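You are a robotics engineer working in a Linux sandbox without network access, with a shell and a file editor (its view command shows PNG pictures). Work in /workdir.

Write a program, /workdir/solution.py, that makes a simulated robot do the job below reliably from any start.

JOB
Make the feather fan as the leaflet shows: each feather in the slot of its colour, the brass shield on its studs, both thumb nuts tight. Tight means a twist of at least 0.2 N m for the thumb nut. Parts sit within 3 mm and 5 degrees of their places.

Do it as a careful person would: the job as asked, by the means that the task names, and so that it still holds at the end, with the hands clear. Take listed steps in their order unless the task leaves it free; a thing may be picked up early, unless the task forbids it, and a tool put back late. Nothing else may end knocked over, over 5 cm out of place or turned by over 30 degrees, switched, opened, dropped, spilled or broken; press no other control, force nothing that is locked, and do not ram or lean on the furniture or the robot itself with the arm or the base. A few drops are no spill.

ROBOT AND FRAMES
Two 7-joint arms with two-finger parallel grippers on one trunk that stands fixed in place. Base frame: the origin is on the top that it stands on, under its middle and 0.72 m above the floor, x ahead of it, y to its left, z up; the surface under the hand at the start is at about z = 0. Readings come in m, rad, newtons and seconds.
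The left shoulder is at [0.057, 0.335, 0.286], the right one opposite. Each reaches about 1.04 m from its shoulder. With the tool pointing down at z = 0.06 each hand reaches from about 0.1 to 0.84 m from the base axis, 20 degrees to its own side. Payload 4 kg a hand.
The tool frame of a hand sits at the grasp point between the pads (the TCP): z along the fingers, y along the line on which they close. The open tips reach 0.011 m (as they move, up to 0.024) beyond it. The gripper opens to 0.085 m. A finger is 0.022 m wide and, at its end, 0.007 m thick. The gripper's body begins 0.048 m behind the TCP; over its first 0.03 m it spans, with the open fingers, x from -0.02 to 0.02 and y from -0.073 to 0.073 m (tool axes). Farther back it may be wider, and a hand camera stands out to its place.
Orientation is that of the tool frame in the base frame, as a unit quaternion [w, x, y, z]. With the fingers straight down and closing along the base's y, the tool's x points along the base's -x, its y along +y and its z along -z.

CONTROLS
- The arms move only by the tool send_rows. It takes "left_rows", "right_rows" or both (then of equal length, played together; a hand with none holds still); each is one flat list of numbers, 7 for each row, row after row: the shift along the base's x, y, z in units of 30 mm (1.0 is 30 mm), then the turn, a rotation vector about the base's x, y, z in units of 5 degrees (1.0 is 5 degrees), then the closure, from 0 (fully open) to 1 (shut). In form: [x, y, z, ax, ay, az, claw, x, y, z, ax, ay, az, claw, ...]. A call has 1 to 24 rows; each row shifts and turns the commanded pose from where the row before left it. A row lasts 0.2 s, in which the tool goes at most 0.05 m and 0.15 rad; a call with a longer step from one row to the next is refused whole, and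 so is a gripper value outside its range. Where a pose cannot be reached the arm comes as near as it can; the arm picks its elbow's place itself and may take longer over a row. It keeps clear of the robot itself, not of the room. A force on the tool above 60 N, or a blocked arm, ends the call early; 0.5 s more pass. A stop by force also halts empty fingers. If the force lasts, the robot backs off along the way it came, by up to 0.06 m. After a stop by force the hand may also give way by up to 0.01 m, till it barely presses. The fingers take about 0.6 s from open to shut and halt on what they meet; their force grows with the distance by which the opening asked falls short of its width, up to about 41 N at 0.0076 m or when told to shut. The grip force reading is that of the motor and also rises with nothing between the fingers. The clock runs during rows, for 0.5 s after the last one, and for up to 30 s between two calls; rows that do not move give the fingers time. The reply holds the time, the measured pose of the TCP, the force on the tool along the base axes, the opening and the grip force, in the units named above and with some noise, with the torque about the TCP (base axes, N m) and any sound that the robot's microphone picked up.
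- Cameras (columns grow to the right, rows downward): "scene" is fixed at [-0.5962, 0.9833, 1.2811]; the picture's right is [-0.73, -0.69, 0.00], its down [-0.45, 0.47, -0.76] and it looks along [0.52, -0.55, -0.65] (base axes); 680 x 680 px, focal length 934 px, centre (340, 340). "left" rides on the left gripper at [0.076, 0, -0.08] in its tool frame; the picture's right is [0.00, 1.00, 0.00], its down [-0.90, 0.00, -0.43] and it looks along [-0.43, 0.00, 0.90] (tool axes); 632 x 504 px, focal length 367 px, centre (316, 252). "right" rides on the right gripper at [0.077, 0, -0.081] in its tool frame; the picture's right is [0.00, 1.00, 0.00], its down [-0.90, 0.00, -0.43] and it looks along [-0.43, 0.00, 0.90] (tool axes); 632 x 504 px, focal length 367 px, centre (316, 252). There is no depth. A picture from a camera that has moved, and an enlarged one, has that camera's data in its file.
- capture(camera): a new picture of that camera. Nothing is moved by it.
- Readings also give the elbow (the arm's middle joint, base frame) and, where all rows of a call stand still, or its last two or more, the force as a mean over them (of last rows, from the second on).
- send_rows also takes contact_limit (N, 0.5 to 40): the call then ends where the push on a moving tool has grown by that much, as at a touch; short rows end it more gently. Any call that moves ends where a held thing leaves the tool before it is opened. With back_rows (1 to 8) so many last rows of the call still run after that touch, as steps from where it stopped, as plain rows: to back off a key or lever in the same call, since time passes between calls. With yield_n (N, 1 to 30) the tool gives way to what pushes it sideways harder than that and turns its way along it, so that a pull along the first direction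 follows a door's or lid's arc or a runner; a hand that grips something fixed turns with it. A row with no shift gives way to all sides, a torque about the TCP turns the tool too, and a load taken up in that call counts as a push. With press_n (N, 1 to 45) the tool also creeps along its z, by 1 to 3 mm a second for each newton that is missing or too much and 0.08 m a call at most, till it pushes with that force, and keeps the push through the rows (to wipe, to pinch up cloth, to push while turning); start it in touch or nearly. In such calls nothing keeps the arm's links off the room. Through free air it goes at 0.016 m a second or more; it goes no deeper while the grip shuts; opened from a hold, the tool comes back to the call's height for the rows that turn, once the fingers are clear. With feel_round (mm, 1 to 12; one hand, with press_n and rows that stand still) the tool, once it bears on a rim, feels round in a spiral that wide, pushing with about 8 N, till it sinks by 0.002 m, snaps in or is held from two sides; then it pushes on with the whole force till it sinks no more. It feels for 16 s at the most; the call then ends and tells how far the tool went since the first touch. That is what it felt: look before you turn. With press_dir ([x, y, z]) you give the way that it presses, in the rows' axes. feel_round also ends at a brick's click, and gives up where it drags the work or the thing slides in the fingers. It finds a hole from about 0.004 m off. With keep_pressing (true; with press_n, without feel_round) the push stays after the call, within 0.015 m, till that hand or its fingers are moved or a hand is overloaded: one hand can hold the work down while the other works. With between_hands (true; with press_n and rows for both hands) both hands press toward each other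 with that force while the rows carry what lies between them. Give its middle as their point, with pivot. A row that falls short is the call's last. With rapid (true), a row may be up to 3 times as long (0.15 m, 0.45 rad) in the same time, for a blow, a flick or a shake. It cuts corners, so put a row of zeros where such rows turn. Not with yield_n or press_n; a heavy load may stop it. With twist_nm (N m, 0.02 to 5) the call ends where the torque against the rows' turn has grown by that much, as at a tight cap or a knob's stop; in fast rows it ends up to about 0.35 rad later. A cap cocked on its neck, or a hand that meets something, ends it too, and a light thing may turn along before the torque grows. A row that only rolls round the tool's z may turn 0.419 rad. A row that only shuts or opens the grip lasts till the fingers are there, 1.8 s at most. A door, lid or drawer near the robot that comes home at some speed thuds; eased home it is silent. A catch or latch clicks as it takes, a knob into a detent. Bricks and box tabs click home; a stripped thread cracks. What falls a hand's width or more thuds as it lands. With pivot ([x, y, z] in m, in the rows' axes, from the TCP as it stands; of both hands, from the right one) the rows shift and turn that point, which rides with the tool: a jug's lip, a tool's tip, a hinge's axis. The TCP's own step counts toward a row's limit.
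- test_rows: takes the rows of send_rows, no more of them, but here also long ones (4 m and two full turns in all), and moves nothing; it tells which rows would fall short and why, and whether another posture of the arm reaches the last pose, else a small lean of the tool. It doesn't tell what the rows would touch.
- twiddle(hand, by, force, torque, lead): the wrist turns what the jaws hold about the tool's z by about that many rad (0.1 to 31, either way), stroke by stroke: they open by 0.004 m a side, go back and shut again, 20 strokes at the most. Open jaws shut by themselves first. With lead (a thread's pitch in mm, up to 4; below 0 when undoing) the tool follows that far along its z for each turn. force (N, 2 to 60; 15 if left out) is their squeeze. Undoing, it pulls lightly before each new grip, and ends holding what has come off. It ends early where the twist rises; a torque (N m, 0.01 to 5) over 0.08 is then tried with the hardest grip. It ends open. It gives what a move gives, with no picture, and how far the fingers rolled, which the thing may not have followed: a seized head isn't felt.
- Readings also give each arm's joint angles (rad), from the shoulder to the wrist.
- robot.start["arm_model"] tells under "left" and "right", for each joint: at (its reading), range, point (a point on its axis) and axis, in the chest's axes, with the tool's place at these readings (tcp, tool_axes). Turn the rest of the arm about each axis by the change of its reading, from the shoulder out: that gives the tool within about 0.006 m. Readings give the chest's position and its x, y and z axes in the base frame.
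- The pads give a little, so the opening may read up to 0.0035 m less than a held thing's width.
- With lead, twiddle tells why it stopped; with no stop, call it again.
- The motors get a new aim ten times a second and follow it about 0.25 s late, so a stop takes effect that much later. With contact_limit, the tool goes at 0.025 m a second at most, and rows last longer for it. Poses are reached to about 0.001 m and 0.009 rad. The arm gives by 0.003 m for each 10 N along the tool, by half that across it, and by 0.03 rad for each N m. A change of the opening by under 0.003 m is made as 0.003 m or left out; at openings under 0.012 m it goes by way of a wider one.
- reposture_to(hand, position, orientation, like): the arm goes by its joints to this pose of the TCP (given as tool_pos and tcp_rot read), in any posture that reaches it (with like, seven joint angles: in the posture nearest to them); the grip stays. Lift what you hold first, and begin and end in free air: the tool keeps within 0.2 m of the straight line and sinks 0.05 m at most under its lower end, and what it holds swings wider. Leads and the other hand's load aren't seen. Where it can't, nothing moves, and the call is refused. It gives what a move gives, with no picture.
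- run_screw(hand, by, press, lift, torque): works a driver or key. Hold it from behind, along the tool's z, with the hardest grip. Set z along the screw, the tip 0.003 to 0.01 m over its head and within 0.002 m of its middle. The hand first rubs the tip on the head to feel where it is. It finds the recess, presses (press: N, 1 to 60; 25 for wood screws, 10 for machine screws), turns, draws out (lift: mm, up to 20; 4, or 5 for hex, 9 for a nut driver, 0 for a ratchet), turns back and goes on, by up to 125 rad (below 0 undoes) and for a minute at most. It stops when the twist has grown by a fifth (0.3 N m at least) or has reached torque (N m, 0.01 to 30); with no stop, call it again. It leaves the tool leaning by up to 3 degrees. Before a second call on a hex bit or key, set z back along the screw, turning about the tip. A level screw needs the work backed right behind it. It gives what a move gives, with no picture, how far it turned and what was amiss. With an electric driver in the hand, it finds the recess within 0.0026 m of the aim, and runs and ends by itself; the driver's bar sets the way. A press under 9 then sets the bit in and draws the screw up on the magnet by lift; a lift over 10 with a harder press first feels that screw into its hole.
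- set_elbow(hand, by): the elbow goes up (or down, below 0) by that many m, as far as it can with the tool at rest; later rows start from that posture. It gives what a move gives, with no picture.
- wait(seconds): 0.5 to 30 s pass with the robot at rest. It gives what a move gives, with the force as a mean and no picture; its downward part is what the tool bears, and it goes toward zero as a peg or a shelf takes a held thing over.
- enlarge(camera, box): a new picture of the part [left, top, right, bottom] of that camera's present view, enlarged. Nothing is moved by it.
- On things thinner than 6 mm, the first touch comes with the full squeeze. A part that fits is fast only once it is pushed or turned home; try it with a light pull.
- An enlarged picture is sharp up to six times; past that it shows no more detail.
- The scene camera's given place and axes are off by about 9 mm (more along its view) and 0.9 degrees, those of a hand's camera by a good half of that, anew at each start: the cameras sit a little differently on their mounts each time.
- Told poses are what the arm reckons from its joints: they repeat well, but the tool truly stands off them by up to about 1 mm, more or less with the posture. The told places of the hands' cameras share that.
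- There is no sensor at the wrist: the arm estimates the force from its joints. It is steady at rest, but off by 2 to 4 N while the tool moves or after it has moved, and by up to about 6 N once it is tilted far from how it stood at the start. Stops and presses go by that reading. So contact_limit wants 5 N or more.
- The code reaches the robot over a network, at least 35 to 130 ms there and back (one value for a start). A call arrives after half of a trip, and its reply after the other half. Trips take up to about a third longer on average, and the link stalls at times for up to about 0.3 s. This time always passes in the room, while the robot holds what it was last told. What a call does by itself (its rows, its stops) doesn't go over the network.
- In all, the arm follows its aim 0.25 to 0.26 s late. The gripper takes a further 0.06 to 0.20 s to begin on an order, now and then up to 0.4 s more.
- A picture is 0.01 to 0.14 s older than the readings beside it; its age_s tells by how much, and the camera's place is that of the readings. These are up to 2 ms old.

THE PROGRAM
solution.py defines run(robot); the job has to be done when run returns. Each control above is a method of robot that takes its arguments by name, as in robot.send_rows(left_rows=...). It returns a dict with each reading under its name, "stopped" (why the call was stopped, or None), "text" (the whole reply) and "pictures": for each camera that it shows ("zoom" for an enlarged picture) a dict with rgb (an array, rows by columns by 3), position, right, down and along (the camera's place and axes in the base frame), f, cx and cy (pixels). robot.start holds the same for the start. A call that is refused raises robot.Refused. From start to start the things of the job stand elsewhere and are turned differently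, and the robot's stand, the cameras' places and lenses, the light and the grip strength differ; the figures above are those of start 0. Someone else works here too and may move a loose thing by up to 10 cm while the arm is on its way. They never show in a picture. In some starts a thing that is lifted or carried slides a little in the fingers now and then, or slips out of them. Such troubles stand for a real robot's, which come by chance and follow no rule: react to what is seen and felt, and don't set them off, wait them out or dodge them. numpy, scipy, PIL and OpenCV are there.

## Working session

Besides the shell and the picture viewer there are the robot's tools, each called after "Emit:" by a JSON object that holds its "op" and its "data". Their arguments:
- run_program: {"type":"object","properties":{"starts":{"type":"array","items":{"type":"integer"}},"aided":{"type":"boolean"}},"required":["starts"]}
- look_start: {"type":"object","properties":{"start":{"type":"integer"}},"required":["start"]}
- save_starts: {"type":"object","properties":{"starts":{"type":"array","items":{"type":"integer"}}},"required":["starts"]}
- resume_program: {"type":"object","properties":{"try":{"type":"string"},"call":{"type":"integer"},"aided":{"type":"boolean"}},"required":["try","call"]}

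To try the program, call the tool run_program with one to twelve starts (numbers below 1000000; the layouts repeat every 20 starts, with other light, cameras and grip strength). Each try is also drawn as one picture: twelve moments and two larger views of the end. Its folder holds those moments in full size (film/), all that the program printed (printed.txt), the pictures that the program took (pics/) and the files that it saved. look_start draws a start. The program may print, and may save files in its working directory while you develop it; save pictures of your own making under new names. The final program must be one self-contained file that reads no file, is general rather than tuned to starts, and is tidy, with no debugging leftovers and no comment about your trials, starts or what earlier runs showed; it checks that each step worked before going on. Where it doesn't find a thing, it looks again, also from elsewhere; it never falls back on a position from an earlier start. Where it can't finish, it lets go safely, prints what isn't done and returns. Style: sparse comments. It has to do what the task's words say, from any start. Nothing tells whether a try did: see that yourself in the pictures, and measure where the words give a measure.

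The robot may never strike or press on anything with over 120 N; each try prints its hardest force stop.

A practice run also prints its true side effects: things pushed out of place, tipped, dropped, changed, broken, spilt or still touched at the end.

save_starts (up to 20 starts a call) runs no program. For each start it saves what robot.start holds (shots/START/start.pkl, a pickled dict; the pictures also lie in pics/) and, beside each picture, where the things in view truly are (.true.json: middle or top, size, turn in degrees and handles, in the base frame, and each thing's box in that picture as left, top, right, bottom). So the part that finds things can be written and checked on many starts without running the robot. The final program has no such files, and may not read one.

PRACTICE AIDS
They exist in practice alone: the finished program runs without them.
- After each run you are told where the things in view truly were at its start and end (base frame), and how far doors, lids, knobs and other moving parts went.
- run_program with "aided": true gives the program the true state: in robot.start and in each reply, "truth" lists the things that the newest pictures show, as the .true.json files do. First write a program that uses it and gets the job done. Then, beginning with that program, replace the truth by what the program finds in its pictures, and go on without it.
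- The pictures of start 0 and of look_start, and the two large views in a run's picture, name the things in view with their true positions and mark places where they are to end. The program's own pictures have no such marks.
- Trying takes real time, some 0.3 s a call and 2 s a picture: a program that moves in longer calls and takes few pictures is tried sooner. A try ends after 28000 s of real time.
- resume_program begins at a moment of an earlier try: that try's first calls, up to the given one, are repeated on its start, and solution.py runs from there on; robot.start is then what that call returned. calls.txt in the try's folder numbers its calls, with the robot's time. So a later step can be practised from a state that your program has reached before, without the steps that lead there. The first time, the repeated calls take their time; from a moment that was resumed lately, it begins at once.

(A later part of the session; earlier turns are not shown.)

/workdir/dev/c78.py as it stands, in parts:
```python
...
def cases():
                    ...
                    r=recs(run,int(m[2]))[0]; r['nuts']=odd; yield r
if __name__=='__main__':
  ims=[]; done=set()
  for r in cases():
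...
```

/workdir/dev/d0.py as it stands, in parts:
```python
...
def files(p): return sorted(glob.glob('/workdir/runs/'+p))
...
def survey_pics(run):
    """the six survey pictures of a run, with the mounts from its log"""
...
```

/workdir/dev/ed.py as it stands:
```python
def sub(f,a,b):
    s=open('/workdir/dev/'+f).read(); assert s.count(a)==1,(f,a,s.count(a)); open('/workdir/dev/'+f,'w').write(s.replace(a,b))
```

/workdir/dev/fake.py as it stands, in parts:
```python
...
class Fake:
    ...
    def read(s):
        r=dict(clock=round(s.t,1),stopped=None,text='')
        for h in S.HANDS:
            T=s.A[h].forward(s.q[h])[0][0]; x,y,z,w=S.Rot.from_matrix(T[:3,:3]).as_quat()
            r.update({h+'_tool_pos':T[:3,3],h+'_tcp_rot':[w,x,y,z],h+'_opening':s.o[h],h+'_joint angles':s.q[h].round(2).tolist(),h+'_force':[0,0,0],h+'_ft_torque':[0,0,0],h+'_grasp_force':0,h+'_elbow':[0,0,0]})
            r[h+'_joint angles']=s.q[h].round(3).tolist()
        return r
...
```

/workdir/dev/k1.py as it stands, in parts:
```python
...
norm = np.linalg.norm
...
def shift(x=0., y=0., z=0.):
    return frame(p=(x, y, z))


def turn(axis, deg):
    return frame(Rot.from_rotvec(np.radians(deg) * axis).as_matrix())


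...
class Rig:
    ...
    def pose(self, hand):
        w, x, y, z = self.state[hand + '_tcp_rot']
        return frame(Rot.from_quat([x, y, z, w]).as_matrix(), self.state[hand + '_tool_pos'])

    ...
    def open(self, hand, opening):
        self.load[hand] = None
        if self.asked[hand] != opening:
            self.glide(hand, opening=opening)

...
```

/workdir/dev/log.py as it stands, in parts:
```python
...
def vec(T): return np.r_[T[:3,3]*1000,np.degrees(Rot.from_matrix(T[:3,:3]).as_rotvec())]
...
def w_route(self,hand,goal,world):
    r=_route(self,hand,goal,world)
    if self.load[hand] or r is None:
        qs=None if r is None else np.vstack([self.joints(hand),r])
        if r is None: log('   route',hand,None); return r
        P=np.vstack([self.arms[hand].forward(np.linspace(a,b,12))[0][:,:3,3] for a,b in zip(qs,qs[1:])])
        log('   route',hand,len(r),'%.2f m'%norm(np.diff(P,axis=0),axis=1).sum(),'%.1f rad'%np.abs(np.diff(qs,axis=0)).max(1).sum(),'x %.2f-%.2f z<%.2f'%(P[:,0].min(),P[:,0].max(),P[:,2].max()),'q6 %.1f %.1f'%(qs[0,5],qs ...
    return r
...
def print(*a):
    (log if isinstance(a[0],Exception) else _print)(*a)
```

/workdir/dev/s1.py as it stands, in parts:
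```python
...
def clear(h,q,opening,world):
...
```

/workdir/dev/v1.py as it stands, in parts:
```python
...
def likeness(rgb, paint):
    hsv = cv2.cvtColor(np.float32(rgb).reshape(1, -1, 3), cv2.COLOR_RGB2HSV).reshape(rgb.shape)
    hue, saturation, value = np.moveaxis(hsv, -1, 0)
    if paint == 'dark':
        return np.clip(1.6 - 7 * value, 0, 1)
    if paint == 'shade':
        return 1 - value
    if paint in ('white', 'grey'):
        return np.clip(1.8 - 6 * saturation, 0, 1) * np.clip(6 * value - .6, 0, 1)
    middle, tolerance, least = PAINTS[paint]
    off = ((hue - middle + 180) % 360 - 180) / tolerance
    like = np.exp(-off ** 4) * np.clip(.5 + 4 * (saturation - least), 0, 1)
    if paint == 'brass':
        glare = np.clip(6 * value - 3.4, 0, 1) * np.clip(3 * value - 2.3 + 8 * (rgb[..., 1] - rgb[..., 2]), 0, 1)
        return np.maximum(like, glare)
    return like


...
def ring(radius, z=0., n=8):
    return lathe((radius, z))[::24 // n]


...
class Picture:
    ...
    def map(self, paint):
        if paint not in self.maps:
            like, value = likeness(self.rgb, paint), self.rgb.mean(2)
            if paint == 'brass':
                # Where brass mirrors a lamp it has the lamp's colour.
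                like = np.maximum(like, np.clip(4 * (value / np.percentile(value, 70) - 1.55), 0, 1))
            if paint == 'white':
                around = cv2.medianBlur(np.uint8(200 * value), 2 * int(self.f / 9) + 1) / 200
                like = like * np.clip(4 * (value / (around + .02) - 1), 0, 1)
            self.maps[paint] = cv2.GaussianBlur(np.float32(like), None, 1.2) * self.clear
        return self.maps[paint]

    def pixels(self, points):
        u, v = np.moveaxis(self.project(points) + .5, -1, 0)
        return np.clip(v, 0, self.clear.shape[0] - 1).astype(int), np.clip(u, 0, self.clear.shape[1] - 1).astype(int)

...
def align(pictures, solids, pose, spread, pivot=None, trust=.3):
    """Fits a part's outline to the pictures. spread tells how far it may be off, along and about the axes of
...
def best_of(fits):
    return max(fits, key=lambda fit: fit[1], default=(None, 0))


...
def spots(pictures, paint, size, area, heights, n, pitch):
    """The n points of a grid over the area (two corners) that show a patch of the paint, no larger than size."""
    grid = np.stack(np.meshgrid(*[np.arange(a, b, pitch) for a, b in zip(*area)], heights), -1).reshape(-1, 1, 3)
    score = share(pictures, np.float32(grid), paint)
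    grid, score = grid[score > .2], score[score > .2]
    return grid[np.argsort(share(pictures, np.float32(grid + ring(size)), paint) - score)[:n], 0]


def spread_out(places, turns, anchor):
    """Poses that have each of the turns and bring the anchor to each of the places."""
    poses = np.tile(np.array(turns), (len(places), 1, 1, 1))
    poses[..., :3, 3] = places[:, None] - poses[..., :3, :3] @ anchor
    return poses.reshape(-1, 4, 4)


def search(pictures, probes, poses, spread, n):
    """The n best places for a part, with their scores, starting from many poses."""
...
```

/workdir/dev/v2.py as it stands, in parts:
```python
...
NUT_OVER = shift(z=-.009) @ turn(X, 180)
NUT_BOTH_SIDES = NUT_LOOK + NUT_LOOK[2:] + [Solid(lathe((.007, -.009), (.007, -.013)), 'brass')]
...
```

View /workdir/pics/m.png

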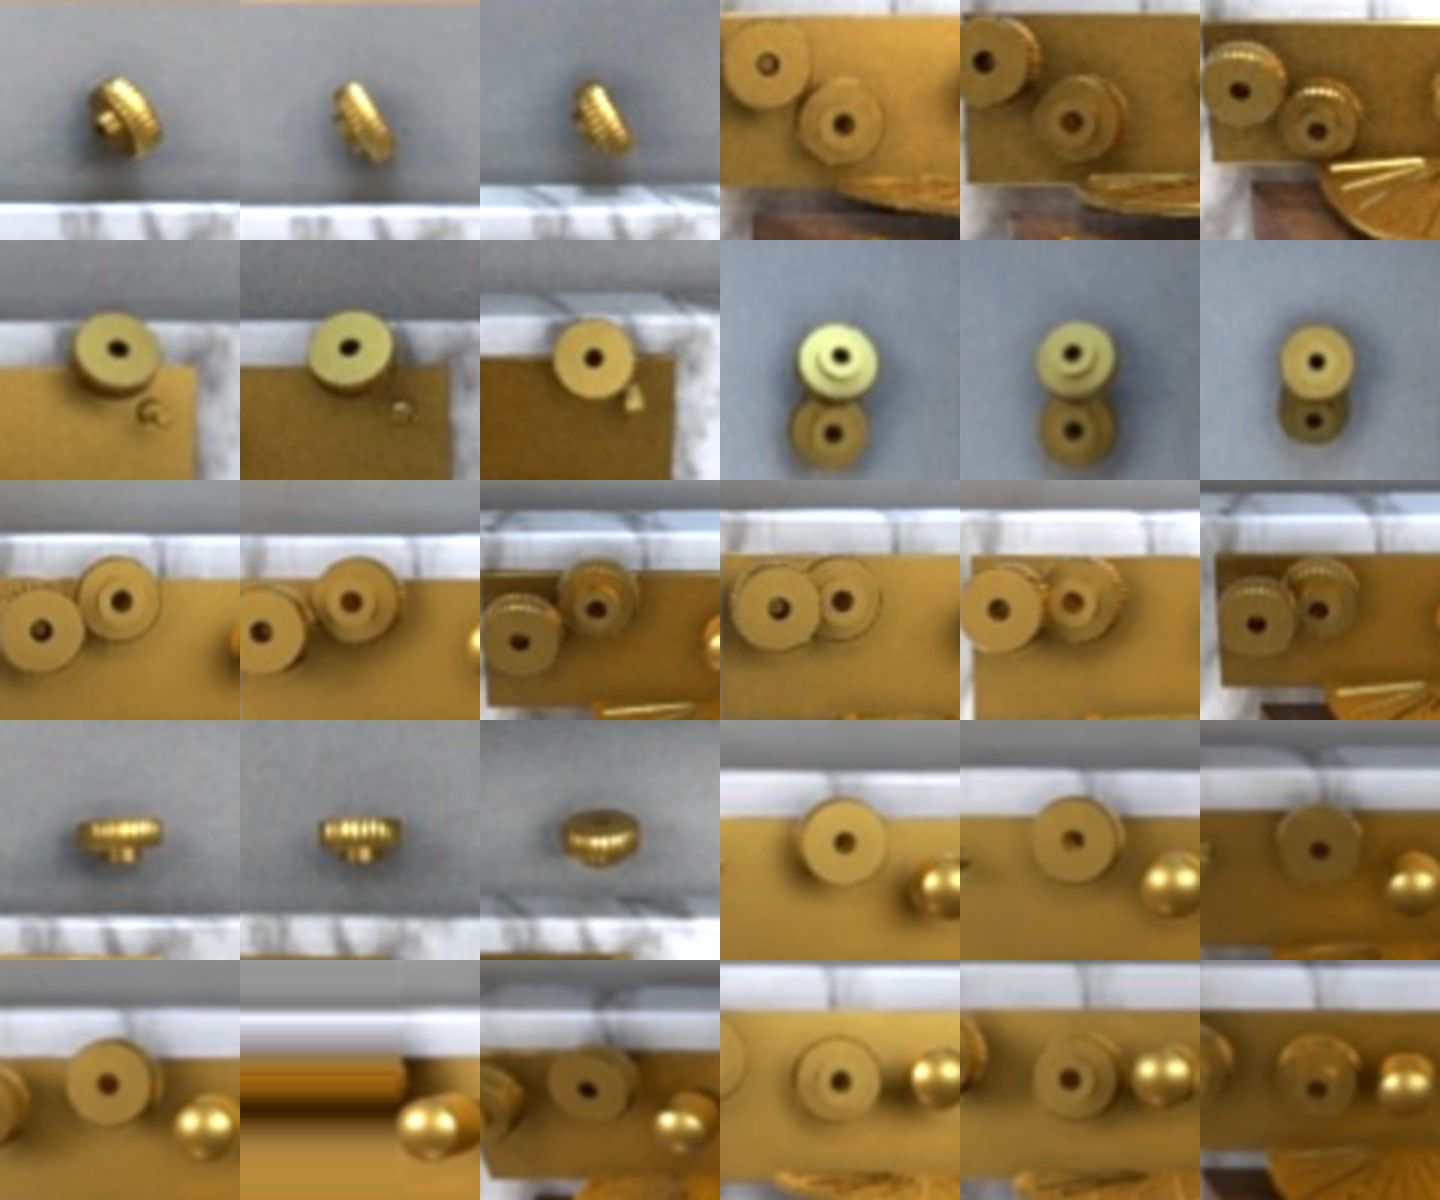

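```bash
cd /workdir/dev; python - <<'EOF'
from ed import sub
sub('v1.py','''            if paint == 'white':
                around = cv2.medianBlur(np.uint8(200 * value), 2 * int(self.f / 9) + 1) / 200
                like = like * np.clip(4 * (value / (around + .02) - 1), 0, 1)
''','''            if paint == 'white':
                like = like * np.clip(4 * (standing_out(self.f / 9) - 1), 0, 1)
            if paint == 'bore':
                like = np.clip(3 * (.92 - standing_out(self.f / 40)), 0, 1)
''')
sub('v1.py','''            like, value = likeness(self.rgb, paint), self.rgb.mean(2)
''','''            like, value = likeness(self.rgb, paint), self.rgb.mean(2)
            standing_out = lambda reach: value / (cv2.medianBlur(np.uint8(200 * value), 2 * int(reach) + 1) / 200 + .02)
''')
sub('v1.py',"    if paint == 'dark':","    if paint in ('dark', 'bore'):")
EOF
cat > c79.py <<'EOF'
exec(open('c78.py').read().split("if __name__=='__main__':\n  ims")[0])
BORE_PROBES = [(ring(.001, n=4), 'bore', .6), (ring(.0075), 'brass', .5), (ring(.0075), 'bore', -.6)]
def cands(pictures, area):
    places = spots(pictures, 'bore', .0075, area, np.arange(.012, .052, .004), 4000, .0015)
    found = search(pictures, BORE_PROBES, spread_out(places, [np.eye(4)], 0*Z), (1,1,2,0,0,0), 4)
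    return found
LEANS=[np.eye(4)]+[turn(a,s) for a in (X,Y) for s in (-25,25)]
def fit(ps,T): return best_of(align(ps, NUT_BOTH_SIDES, T@lean@flip, (1,1,1.5,6,6,0),T) for lean in LEANS for flip in (np.eye(4), shift(z=-.004) @ NUT_OVER))
def report(name,ps,area,nuts):
    t=time.time(); found=cands(ps,area); t1=time.time()-t; o=[]
    for s,T in found:
        if s<.4: continue
        m=[n for n in nuts if norm(np.array(n[1][:2])-T[:2,3])<.008]; P,seen=fit(ps,T)
        o.append('%s%.2f/%.2f %d:%s z%d'%('' if m else 'FALSE%s '%vec(T)[:2].round().astype(int),s,seen,np.degrees(np.arccos(P[2,2])),m[0][3] if m else '',P[2,3]*1000))
    miss=[n[1:] for n in nuts if all(norm(np.array(n[1][:2])-T[:2,3])>.008 or s<.4 for s,T in found) and any(p.clear[p.pixels(np.array(n[1]))] for p in ps)]
    print(name,'%.1f %.1f'%(t1,time.time()-t),' | '.join(o),'MISS %s'%miss if miss else '',flush=True)
if __name__=='__main__':
  if sys.argv[1]=='drop':
    done=set()
    for r in cases():
        key=(r['f'][14:26],str(r['nuts']))
        if key in done or len(r['ps'])>3: continue
        done.add(key); c=np.mean([p.pose[:3,3] for p in r['ps']],0); report(r['f'][19:-4],r['ps'],np.array(around(c,.28)),r['nuts'])
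  else:
    for d in files('02[78]_*'):
        run=os.path.basename(d); report(run,survey_pics(run),np.array([[.1,-.55],[.55,.55]]),[('n',[.215,y,.016],0,0) for y in (.27,.34)])
EOF
(timeout 560 python c79.py drop > /tmp/o1 2>&1 &  timeout 560 python c79.py survey > /tmp/o2 2>&1; wait); cut -c1-210 /tmp/o1; cut -c1-180 /tmp/o2
```

```text
tart103/a0046 0.6 2.5 0.92/0.31 22:180 z19 | FALSE[275  20] 0.84/0.15 26: z33 | FALSE[276 156] 0.76/0.16 155: z8 | FALSE[274 148] 0.69/0.16 154: z28 MISS [([0.219, 0.145, 0.021], -147.0, 90)]
tart106/a0041 0.6 2.4 1.00/0.36 1:180 z20 | 0.98/0.30 24:180 z24 | FALSE[225 155] 0.75/0.19 25: z48 | FALSE[323  73] 0.66/0.24 24: z56 
tart106/a0074 0.6 2.6 1.07/0.38 24:0 z21 | 1.03/0.37 4:0 z22 | FALSE[282  89] 0.79/0.19 152: z39 | FALSE[272  14] 0.79/0.17 155: z24 
tart106/a0096 0.7 2.9 1.02/0.38 2:0 z52 | 1.00/0.28 24:180 z46 | FALSE[292  29] 0.85/0.19 1: z15 | FALSE[289  12] 0.82/0.21 151: z12 
tart107/a0036 0.6 2.7 1.07/0.45 1:0 z11 | FALSE[267 137] 0.84/0.21 25: z16 | FALSE[284  87] 0.81/0.18 153: z38 | 0.81/0.30 28:33 z44 
tart107/a0066 0.6 2.4 1.03/0.41 3:0 z53 | 0.92/0.34 29:33 z46 | FALSE[279 -10] 0.86/0.25 23: z8 | FALSE[268 126] 0.85/0.22 25: z19 
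tart109/a0036 0.7 2.5 1.00/0.33 23:180 z14 | 0.98/0.33 23:180 z22 | FALSE[280  93] 0.69/0.17 0: z52 | FALSE[323  74] 0.69/0.24 154: z41 
tart109/a0058 0.5 2.4 0.91/0.35 23:180 z20 | FALSE[284  76] 0.82/0.21 26: z46 | 0.77/0.22 151:154 z14 | FALSE[290  98] 0.76/0.20 156: z6 
tart109/a0070 0.6 2.3 1.03/0.31 0:0 z20 | 1.02/0.32 0:180 z19 | FALSE[283  82] 0.86/0.21 154: z16 | FALSE[285  85] 0.84/0.23 153: z40 
tart109/a0087 0.6 2.3 1.03/0.32 1:0 z22 | 0.98/0.31 1:0 z22 | FALSE[275 146] 0.82/0.16 25: z38 | FALSE[284  80] 0.81/0.21 158: z16 
tart109/a0109 0.6 2.5 1.06/0.37 1:0 z22 | 1.05/0.30 3:0 z53 | 0.79/0.17 155:0 z0 | FALSE[291  12] 0.78/0.19 153: z11 
tart110/a0036 0.6 2.5 1.02/0.36 1:180 z21 | 0.97/0.34 0:180 z21 | FALSE[275 149] 0.72/0.15 154: z17 | FALSE[308   4] 0.68/0.12 152: z20 
tart110/a0056 0.6 2.4 1.07/0.37 0:0 z22 | 1.07/0.36 0:0 z22 | FALSE[274 151] 0.94/0.14 25: z33 | FALSE[282  81] 0.81/0.20 152: z16 
tart110/a0078 0.7 2.5 1.08/0.33 4:0 z52 | 1.07/0.36 1:0 z21 | FALSE[275 150] 0.90/0.14 26: z34 | FALSE[281  73] 0.83/0.22 154: z34 
tart110/a0087 0.5 2.4 1.08/0.34 2:0 z54 | 1.07/0.36 1:0 z21 | FALSE[274 150] 0.92/0.16 25: z34 | FALSE[283  87] 0.86/0.22 153: z40 
tart110/a0096 0.6 2.6 1.07/0.37 2:0 z52 | 1.02/0.33 23:180 z46 | 0.88/0.21 25:0 z13 | FALSE[281  38] 0.87/0.22 155: z5 
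tart110/a0108 0.6 2.6 1.06/0.33 20:0 z53 | 0.97/0.25 177:180 z35 | FALSE[277  25] 0.86/0.20 23: z3 | FALSE[274 148] 0.84/0.13 26: z35 
tart88/a0037 0.6 2.6 1.02/0.36 1:180 z19 | 1.01/0.36 2:180 z19 | FALSE[282  90] 0.73/0.19 24: z47 | FALSE[305  77] 0.72/0.15 154: z35 
tart88/a0051 0.6 2.7 1.02/0.40 2:180 z19 | 0.95/0.31 176:180 z38 | FALSE[281  91] 0.81/0.19 155: z39 | 0.74/0.24 0:180 z33 
tart88/a0058 0.5 2.5 0.95/0.33 177:180 z39 | FALSE[283  89] 0.83/0.21 156: z35 | 0.80/0.24 1:180 z33 | FALSE[281  26] 0.73/0.19 154: z29 MISS [([0.221, 0.157, 0.021], 93.0, 90)]
tart89/a0032 0.6 2.6 1.06/0.32 2:0 z47 | 1.00/0.33 1:180 z20 | FALSE[284  86] 0.87/0.21 153: z41 | FALSE[281  55] 0.83/0.18 24: z18 
tart89/a0056 0.6 2.2 1.05/0.33 2:0 z45 | 0.86/0.29 177:180 z38 | FALSE[282  22] 0.85/0.21 177: z22 | FALSE[282  35] 0.82/0.23 23: z18 
tart89/a0063 0.6 2.8 1.04/0.27 23:180 z48 | 1.02/0.28 23:180 z52 | FALSE[283  71] 0.88/0.25 154: z31 | FALSE[283  88] 0.82/0.20 153: z38 
tart66/a0042 0.6 2.3 1.06/0.37 1:0 z22 | 0.68/0.39 25:180 z17 | FALSE[228 125] 0.67/0.31 27: z44 | FALSE[260 163] 0.67/0.12 25: z31 
tart66/a0058 0.6 2.5 1.07/0.41 0:0 z23 | FALSE[271  18] 1.03/0.28 1: z53 | FALSE[283  86] 0.86/0.22 154: z40 | FALSE[306  95] 0.84/0.19 24: z48 MISS [([0.231, 0.116, 0.016], -94.0, 180)]
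tart66/a0065 0.6 2.5 1.01/0.39 1:180 z20 | 1.00/0.32 4:180 z52 | FALSE[280  14] 0.79/0.19 152: z-4 | 0.75/0.24 1:180 z35 
tart66/a0072 0.7 2.7 1.06/0.39 0:0 z23 | 0.94/0.32 21:180 z54 | FALSE[283  90] 0.89/0.17 154: z31 | FALSE[277  11] 0.79/0.19 23: z6 
027_start100 1.7 3.8 FALSE[ 202 -358] 1.09/0.23 25: z22 | FALSE[ 203 -223] 1.09/0.21 25: z19 | 1.07/0.38 1:0 z23 | 1.06/0.38 0:0 z22 
027_start101 1.8 4.3 FALSE[ 203 -222] 1.09/0.25 24: z21 | FALSE[ 204 -358] 1.09/0.28 26: z19 | 1.07/0.36 0:0 z22 | 1.06/0.37 2:0 z22 
027_start102 1.8 4.1 FALSE[ 202 -358] 1.09/0.28 25: z20 | FALSE[ 203 -222] 1.09/0.24 25: z20 | 1.07/0.37 2:0 z20 | 1.06/0.39 2:0 z21 
027_start91 1.8 4.0 FALSE[ 204 -357] 1.09/0.22 24: z20 | FALSE[ 205 -221] 1.09/0.18 25: z20 | 1.08/0.32 1:0 z23 | 1.08/0.32 1:0 z23 
027_start92 1.7 3.9 FALSE[ 202 -358] 1.09/0.26 26: z20 | FALSE[ 202 -222] 1.09/0.20 26: z22 | 1.08/0.40 0:0 z22 | 1.08/0.40 0:0 z22 
027_start93 1.7 4.0 1.07/0.41 0:0 z24 | FALSE[ 202 -357] 1.07/0.27 25: z21 | 1.07/0.39 1:0 z23 | FALSE[ 201 -222] 1.06/0.17 24: z23 
027_start94 1.7 3.9 1.08/0.43 0:0 z22 | 1.08/0.40 0:0 z22 | FALSE[ 203 -224] 1.07/0.23 25: z18 | FALSE[ 205 -360] 1.06/0.20 24: z17 
027_start95 1.8 4.3 FALSE[ 204 -359] 1.10/0.25 25: z20 | FALSE[ 204 -223] 1.09/0.24 26: z20 | 1.08/0.41 1:0 z22 | 1.08/0.44 1:0 z22 
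027_start96 1.8 4.0 FALSE[ 204 -358] 1.09/0.28 25: z20 | FALSE[ 203 -222] 1.09/0.26 25: z21 | 1.07/0.36 1:0 z20 | 1.07/0.38 1:0 z20 
027_start97 1.7 4.0 FALSE[ 202 -358] 1.09/0.22 25: z22 | FALSE[ 204 -221] 1.09/0.24 25: z21 | 1.08/0.40 0:0 z23 | 1.08/0.40 1:0 z23 
027_start98 1.7 4.0 FALSE[ 204 -221] 1.09/0.22 24: z20 | FALSE[ 204 -357] 1.09/0.25 25: z19 | 1.07/0.36 1:0 z23 | 1.07/0.37 0:0 z23 
027_start99 1.8 4.0 FALSE[ 204 -357] 1.08/0.23 26: z17 | FALSE[ 203 -221] 1.08/0.19 26: z20 | 1.07/0.36 3:0 z22 | 1.06/0.31 0:0 z20 
028_start103 1.8 4.0 FALSE[ 202 -221] 1.09/0.21 25: z21 | FALSE[ 203 -357] 1.09/0.28 26: z20 | 1.07/0.40 2:0 z21 | 1.06/0.38 1:0 z20 
028_start104 1.8 4.3 FALSE[ 204 -359] 1.09/0.23 23: z21 | FALSE[ 204 -224] 1.09/0.18 25: z19 | 1.08/0.36 1:0 z22 | 1.08/0.37 1:0 z22 
028_start105 1.9 4.2 FALSE[ 204 -221] 1.09/0.22 25: z21 | FALSE[ 203 -357] 1.09/0.21 25: z20 | FALSE[ 215 -287] 0.96/0.22 155: z25 | 0.92/0.28 26:0 z21 MISS [([0.215, 0.27, 0.016],
028_start106 1.8 4.2 FALSE[ 203 -358] 1.09/0.31 24: z20 | FALSE[ 202 -222] 1.08/0.18 23: z22 | 1.07/0.39 1:0 z21 | 1.06/0.40 1:0 z21 
028_start107 1.9 4.4 FALSE[ 203 -223] 1.09/0.21 25: z19 | FALSE[ 204 -359] 1.08/0.23 26: z19 | 1.07/0.41 1:0 z20 | 1.07/0.38 0:0 z20 
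028_start108 1.9 4.1 FALSE[ 203 -224] 1.08/0.21 25: z20 | 1.08/0.40 0:0 z23 | FALSE[ 204 -361] 1.08/0.21 26: z19 | 1.08/0.39 1:0 z23 
028_start109 1.8 3.8 FALSE[ 203 -358] 1.08/0.23 25: z20 | FALSE[ 204 -222] 1.08/0.21 24: z20 | 1.06/0.38 0:0 z21 | 1.05/0.39 0:0 z22 
028_start110 1.8 4.0 FALSE[ 202 -222] 1.09/0.20 24: z22 | FALSE[ 201 -359] 1.09/0.20 25: z21 | 1.08/0.42 1:0 z21 | 1.08/0.40 0:0 z22 
028_start111 1.8 4.1 FALSE[ 203 -357] 1.09/0.30 26: z18 | FALSE[ 204 -220] 1.09/0.20 23: z19 | 1.08/0.44 0:0 z23 | 1.07/0.43 1:0 z23 
028_start112 1.9 4.4 FALSE[ 201 -357] 1.09/0.23 25: z22 | FALSE[ 202 -221] 1.08/0.19 24: z21 | 1.07/0.39 1:0 z23 | 1.07/0.39 0:0 z22 
028_start113 1.9 4.3 1.07/0.37 0:0 z23 | FALSE[ 203 -223] 1.07/0.21 26: z21 | FALSE[ 201 -359] 1.06/0.21 25: z23 | 1.06/0.37 1:0 z24 
028_start114 1.9 4.4 FALSE[ 204 -358] 1.09/0.25 26: z20 | FALSE[ 203 -222] 1.09/0.20 25: z21 | 1.05/0.35 1:0 z23 | 1.05/0.35 2:0 z24 
```

```bash
cd /workdir/dev; ls; wc -l k1.py w1.py v1.py v2.py j0.py j1.py; cat build.sh
```

```text
att.py
ba.py
base.py
base2.py
build.sh
c1.py
c10.py
c11.py
c12.py
c13.py
c14.py
c15.py
c16.py
c17.py
c18.py
c19.py
c2.py
c20.py
c21.py
c22.py
c23.py
c24.py
c25.py
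c26.py
c27.py
c28.py
c29.py
c3.py
c30.py
c31.py
c32.py
c32b.py
c33.py
c34.py
c35.py
c36.py
c37.py
c38.py
c39.py
c4.py
c40.py
c41.py
c42.py
c43.py
c44.py
c45.py
c46.py
c47.py
c48.py
c49.py
c5.py
c50.py
c51.py
c52.py
c53.py
c54.py
c55.py
c56.py
c57.py
c58.py
c59.py
c6.py
c60.py
c61.py
c62.py
c63.py
c64.py
c65.py
c66.py
c67.py
c68.py
c69.py
c7.py
c70.py
c71.py
c72.py
c73.py
c74.py
c75.py
c76.py
c77.py
c78.py
c79.py
c8.py
c9.py
cal2.pkl
ctl.py
d0.py
dry.py
dry2.py
e19.py
e20.py
e21.py
e22.py
e24.py
ed.py
fake.py
j0.py
j1.py
k1.py
kin.py
lg.py
log.py
m2.py
meas.py
modes.py
mont.py
mounts.pkl
old
post.pkl
r2.py
r3.py
r4.py
reach.py
rect.py
s1.py
s2.py
sh.py
sm.sh
st.py
start.py
t1.py
t2.py
t3.py
t4.py
t5.py
t6.py
v1.py
v2.py
w1.py
x0.py
x1.py
x2.py
x3.py
x4.py
x5.py
  391 k1.py
  108 w1.py
  252 v1.py
  170 v2.py
   90 j0.py
  748 j1.py
 1759 total
#!/bin/sh
# build.sh [extra dev files]: without arguments gives the final program
cd /workdir/dev; cat k1.py w1.py v1.py v2.py j0.py j1.py "$@" > /workdir/solution.py; python -m pyflakes /workdir/solution.py 2>/dev/null; python -c "import ast;ast.parse(open('/workdir/solution.py').read())"; wc -l /workdir/solution.py
```

```bash
cd /workdir/dev; cat v2.py
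```

```text
# ---- how the parts look

def fingers(opening):
    return [Solid(box(*b)) for b in hand_boxes(opening)[:10] + [-.0007, .0007]]


def vane_edge(colour, margin=0.):
    t, half = np.array([(0, 2.5), (.25, 10), (.4, 14), (.55, 16.2), (.67, 16.6), (.8, 15), (.9, 12), (.97, 8), (1, 3)]).T
    return np.array([[0, side * (h / 1000 + margin), z] for side in (-1, 1)
                     for h, z in zip(half, .028 + t * (LENGTH[colour] - .028))])


COLLAR_AXIS = np.linspace((0, 0, .007), (0, 0, .022), 3)


def feather_probes(colour):
    edge, outside, collar = vane_edge(colour), vane_edge(colour, .006), COLLAR_AXIS
    return [(np.vstack([collar[:1], edge[[1, 10, 2, 11, 3, 12, 4, 13, 6, 15]] * [1, .55, 1]]), colour, .6), (collar, colour, .4),
            (np.r_[outside[1:8:2], outside[10:17:2], [[0, 0, LENGTH[colour] + .007]]], colour, -.5),
            (np.r_[ring(.012, .012, 4), ring(.012, .03, 4)][1::2], colour, -.3), (-collar[:2], 'white', .2)]


DOTS = [mark(on_arch(x - .007, angle, .0752), lathe((.0032, 0)), colour) for x, row in ROWS for angle, colour in row.items()]
DOT_CENTRES = np.array([dot.points.mean(0) for dot in DOTS])
MOUTH = box((-.0032, .0032), (-.0042, .0042), [0])
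ARCH_MARKS = DOTS + [mark(on_arch(x, angle), MOUTH, 'dark') for x, row in ROWS for angle in row]
FOOT_PROBES = [(np.array([m.points.mean(0) for m in ARCH_MARKS if m.paint == paint]), paint, weight)
               for paint, weight in dict(green=.2, blue=.2, yellow=.2, red=.2, dark=.2).items()]
FOOT_PROBES += [(points - [.014, 0, 0], paint, -weight) for points, paint, weight in FOOT_PROBES]
HOLE_MARKS = 2 * [mark(np.eye(4), .94 * MOUTH, None)] + [mark(np.eye(4), box((-.0128, .0128), (-.06, .06), [0]), 'wood')]
RIM = np.vstack([np.linspace(MOUTH[a], MOUTH[b], 4, endpoint=False) for a, b in ((0, 1), (1, 3), (3, 2), (2, 0))])
HOLE_PROBES = [(np.vstack([.4 * RIM, .75 * RIM]), 'shade', 1), (np.vstack([1.2 * RIM, 1.45 * RIM]), 'shade', -1)]
RACK_PROBES = HOLE_PROBES + [(box((-.01, .01), (-.015, .015), [0]), 'wood', .3), (box((-.016, .016), [0], [0]), 'wood', -.3)]
FOOT_BULK = [Solid(box((-.067, .067), (-.122, .122), (BOARD, MARBLE))),
             Solid([on_arch(x, angle)[:3, 3] for x in (.008, .06) for angle in range(-70, 71, 10)])]
MARBLE_LOOK = Solid(box((-.064, .064), (-.12, .12), (BOARD, MARBLE - .001)), 'white')
STUD_LOOK = [Solid(lathe((.003, 0), (.003, .015), (.0023, .016)) + stud, 'brass') for stud in STUDS]
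STUD_IN_SHIELD = Solid(lathe((.003, .0025), (.003, .015), (.0023, .016)), 'brass')

TANG_FACES = facets(np.vstack([box((-.00253, .00253), (-.00353, .00353), (.0039 - TANG, .003)),
                               box((-.0011, .0011), (-.0019, .0019), [-TANG])]), 'grey')
COLLAR = {c: Solid(lathe((.004, .0025), (.006, .00465), (.006, .0255), (.0028, .03)), c) for c in LENGTH}
VANE = {c: Solid(np.vstack([vane_edge(c) + side * .0004 * X for side in (-1, 1)]), c) for c in LENGTH}

SHIELD_LOOK = [Solid(box((-.0197, .032), (-.082, .082), (0, .0025)), 'brass'),
               Solid([[x, .0463 * np.cos(a), .0026 + .0463 * np.sin(a)] for x in (.029, .032)
                      for a in np.linspace(0, np.pi, 17)], 'brass'),
               Solid(lathe((.009, .009), (.009, .019), (.0063, .022)), 'brass')]
SHIELD_LOOK += [mark(shift(-.006, y, .0025), lathe((.0037, 0)), None) for y in STUDS[:, 1]]
SHIELD_PROBES = [(box((-.015, .005, .024), (-.077, -.04, .04, .077), [.0025]), 'brass', 1),
                 (box([-.026], (-.07, -.03, .03, .07), [0]), 'brass', -.3), (box([.039], (-.07, .07), [0]), 'brass', -.2),
                 (box((-.01, .02), (-.089, .089), [0]), 'brass', -.3), (box([-.006], STUDS[:, 1], [.002]), 'brass', -.2)]
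NUT_LOOK = [Solid(lathe((.0123, 0), (.0128, -.001), (.0128, -.008), (.0123, -.009)), 'brass'),
            mark(np.eye(4), lathe((.0123, 0)), 'brass'), mark(np.eye(4), lathe((.0033, 0)), 'dark')]
NUT_OVER = shift(z=-.009) @ turn(X, 180)
NUT_BOTH_SIDES = NUT_LOOK + NUT_LOOK[2:] + [Solid(lathe((.007, -.009), (.007, -.013)), 'brass')]
NUT_BOTH_SIDES += [mark(NUT_OVER, lathe((.0123, 0)), 'brass')] + 2 * [mark(NUT_OVER, lathe((.0033, .004)), 'dark')]
NUT_PROBES = [(ring(.008), 'brass', .7), (np.zeros((1, 3)), 'dark', .3), (ring(.021, -.004), 'brass', -.6)]
YAWS = [turn(Z, a) for a in range(0, 360, 4)]


def find_foot(pictures, probes, area):
    blue = FOOT_PROBES[1][0][0]
    poses = spread_out(spots(pictures, 'blue', .008, area, [blue[2]], 600, .002), YAWS, blue)
    return search(pictures, probes, poses, (1.5, 1.5, 1.5, 0, 0, 2), 1)


def find_hole(pictures, pose):
    poses = np.array([pose @ shift(x, y) for x, y in product(np.linspace(-.006, .006, 13), repeat=2)])
    return search(pictures, HOLE_PROBES, poses, (.5, .5, 0, 0, 0, 0), 1)[0][1]


def find_standing(pictures, area, colour):
    probes = [(np.linspace((0, 0, .008), (0, 0, .024), 3), colour, .7), (ring(.0095), 'wood', .3), (ring(.012, .02), colour, -.4)]
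    poses = spread_out(spots(pictures, colour, .012, area, [RACK + .018], 3000, .002), [np.eye(4)], .018 * Z)
    return search(pictures, probes, poses, (1, 1, 0, 0, 0, 0), 4)


def find_feather(pictures, area, colour):
    turns = [yaw @ turn(Y, lean) @ turn(Z, roll) for yaw in YAWS[::2]
             for lean, roll in ((30, 45), (55, 0), (75, 0), (90, 0), (110, 0), (55, 90), (75, 90), (95, 90))]
    places = spots(pictures, colour, .025, area, BOARD + np.array([.003, .025, .05, .08, .11]), 600, .005)
    poses = spread_out(places, turns, .65 * LENGTH[colour] * Z)
    return search(pictures, feather_probes(colour), poses[poses[:, 2, 3] > 0], (3, 3, 4, 3, 4, 10), 6)


def find_in_sockets(pictures, sockets, colour):
    """A feather that stands in one of the sockets, if only by the tip of its tang."""
    poses = [socket.pose @ turn(X, a) @ turn(Y, b) @ shift(z=up)
             for socket, a, b, up in product(sockets, (-14, 0, 14), (-14, 0, 14), (0, .012))]
    return search(pictures, feather_probes(colour), np.array(poses), (1, 1, 2, 2, 2, 3), 1)


def find_shield(pictures, area):
    places = spots(pictures, 'brass', .04, area, BOARD + np.array([.0025, .0105, .025, .04]), 2000, .006)
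    poses = spread_out(places, YAWS, np.array([0, .04, .0025]))
    leans = [np.eye(4), turn(X, 15), turn(X, -15), turn(Y, 22), turn(Y, -22)]
    fits = [pin_down(pictures, SHIELD_PROBES, SHIELD_LOOK, level(T, T[2, 3]) @ leans, (4, 4, 6, 4, 6, 3))
            for score, T in search(pictures, SHIELD_PROBES, poses, (3, 3, 2, 2, 2, 2), 2) if score > .5]
    pose, seen = best_of(fits)
    if seen < .37 or pose[2, 2] < .8:
        return []
    return [level(pose, pose[2, 3]) if pose[2, 2] > .996 else pose]


def find_nuts(pictures, area):
    places = spots(pictures, 'brass', .022, area, NUT_HEIGHT + np.array([0, BOARD, MARBLE]), 6000, .0025)
    found = search(pictures, NUT_PROBES, spread_out(places, [np.eye(4)], .008 * X), (1, 1, 1, 0, 0, 0), 4)
    fits = [align(pictures, NUT_LOOK, T, (2, 2, 2, 0, 0, 0)) for score, T in found if score > .42]
    return [pose for pose, seen in fits if seen > .28]


# berth: the room it is given when carried; retakes: grasps that serve once it has been laid at the origin;
# flips: the ways up that look alike from afar
Part = namedtuple('Part', 'name shape width berth retakes laid look colour number find flips', defaults=[None] * 4)
FEATHERS = {colour: Part(f'{colour} feather', feather_shape(colour), .0117, .022,
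                         [turn(Z, yaw) @ shift(-.04, 0, .007) @ turn(Y, 90) @ low_grasp(0, 38) for yaw in (-8, 8)],
                         feather_laid, TANG_FACES + 2 * [COLLAR[colour]] + [VANE[colour]], colour) for colour in LENGTH}
SHIELD = Part('shield', SHIELD_SHAPE, .0177, .007, [shield_grasp(heading, 8) for heading in (-15, 15)],
              lambda grasp: shift(z=.001), SHIELD_LOOK, None, 1, find_shield, [np.eye(4)])
NUT = Part('thumb nut', NUT_SHAPE, .0254, .01, [shift(z=NUT_HEIGHT) @ nut_grasp(heading, 8) for heading in (-30, 30)],
           nut_laid, NUT_BOTH_SIDES, None, 2, find_nuts, [np.eye(4), NUT_OVER])


def viewpoint(target, heading, tilt, distance):
    return shift(*target) @ pointing(heading, tilt) @ frame(CAMERA[:3, :3]) @ shift(z=-distance) @ inv(CAMERA)


def around(point, reach):
    return point[:2] - reach, point[:2] + reach


class Cameras:
    """The hands' cameras; mount is how far each truly sits off its told place."""

    def __init__(self, rig):
        self.rig, self.mount, self.cast = rig, dict.fromkeys(HANDS, np.eye(4)), {}

    def take(self, hand, at, size, masks=10):
        robot, tool = self.rig.robot, self.rig.pose(hand)
        lens = robot.start['pictures'][hand]
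        whole, local = np.array(lens['rgb'].shape[1::-1]), apply(inv(tool @ CAMERA @ self.mount[hand]), at)
        half = whole / 2 * max(lens['f'] * size / abs(local[2]) / whole[0], 1 / 6)
        if half[0] < .45 * whole[0]:
            middle = np.clip(lens['f'] * local[:2] / local[2] + [lens['cx'], lens['cy']], half, whole - half)
            reply = robot.enlarge(camera=hand, box=np.r_[middle - half, middle + half].astype(int).tolist())
        else:
            reply = robot.capture(camera=hand)
        data, = reply['pictures'].values()
        if hand not in self.cast:
            self.cast[hand] = colour_cast(data['rgb'])
        return Picture(data, hand, self.mount[hand], self.cast[hand]).hide(fingers(self.rig.opening(hand))[:masks], tool)

    def calibrate(self, hand, sightings, foot):
        """Fits the camera's mount and the foot's place to pictures of the coloured dots from several sides."""
        moved = lambda v: foot @ nudge([*v[6:8], 0, 0, 0, v[8]])

        def errors(v):
            for picture, _ in sightings:
                picture.pose = picture.told @ nudge(v)
            off = [(picture.project(apply(moved(v), DOT_CENTRES)) - dots) / picture.f for picture, dots in sightings]
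            return np.r_[250 * np.ravel(off), 30 * v[:3], 20 * v[3:6]]

        best = least_squares(errors, np.zeros(9), x_scale=.01)
        if len(sightings) < 3 or best.fun.std() > .5:
            raise Mishap(f'the {hand} camera has no good views of the foot')
        self.mount[hand] = nudge(best.x)
        return moved(best.x)
```

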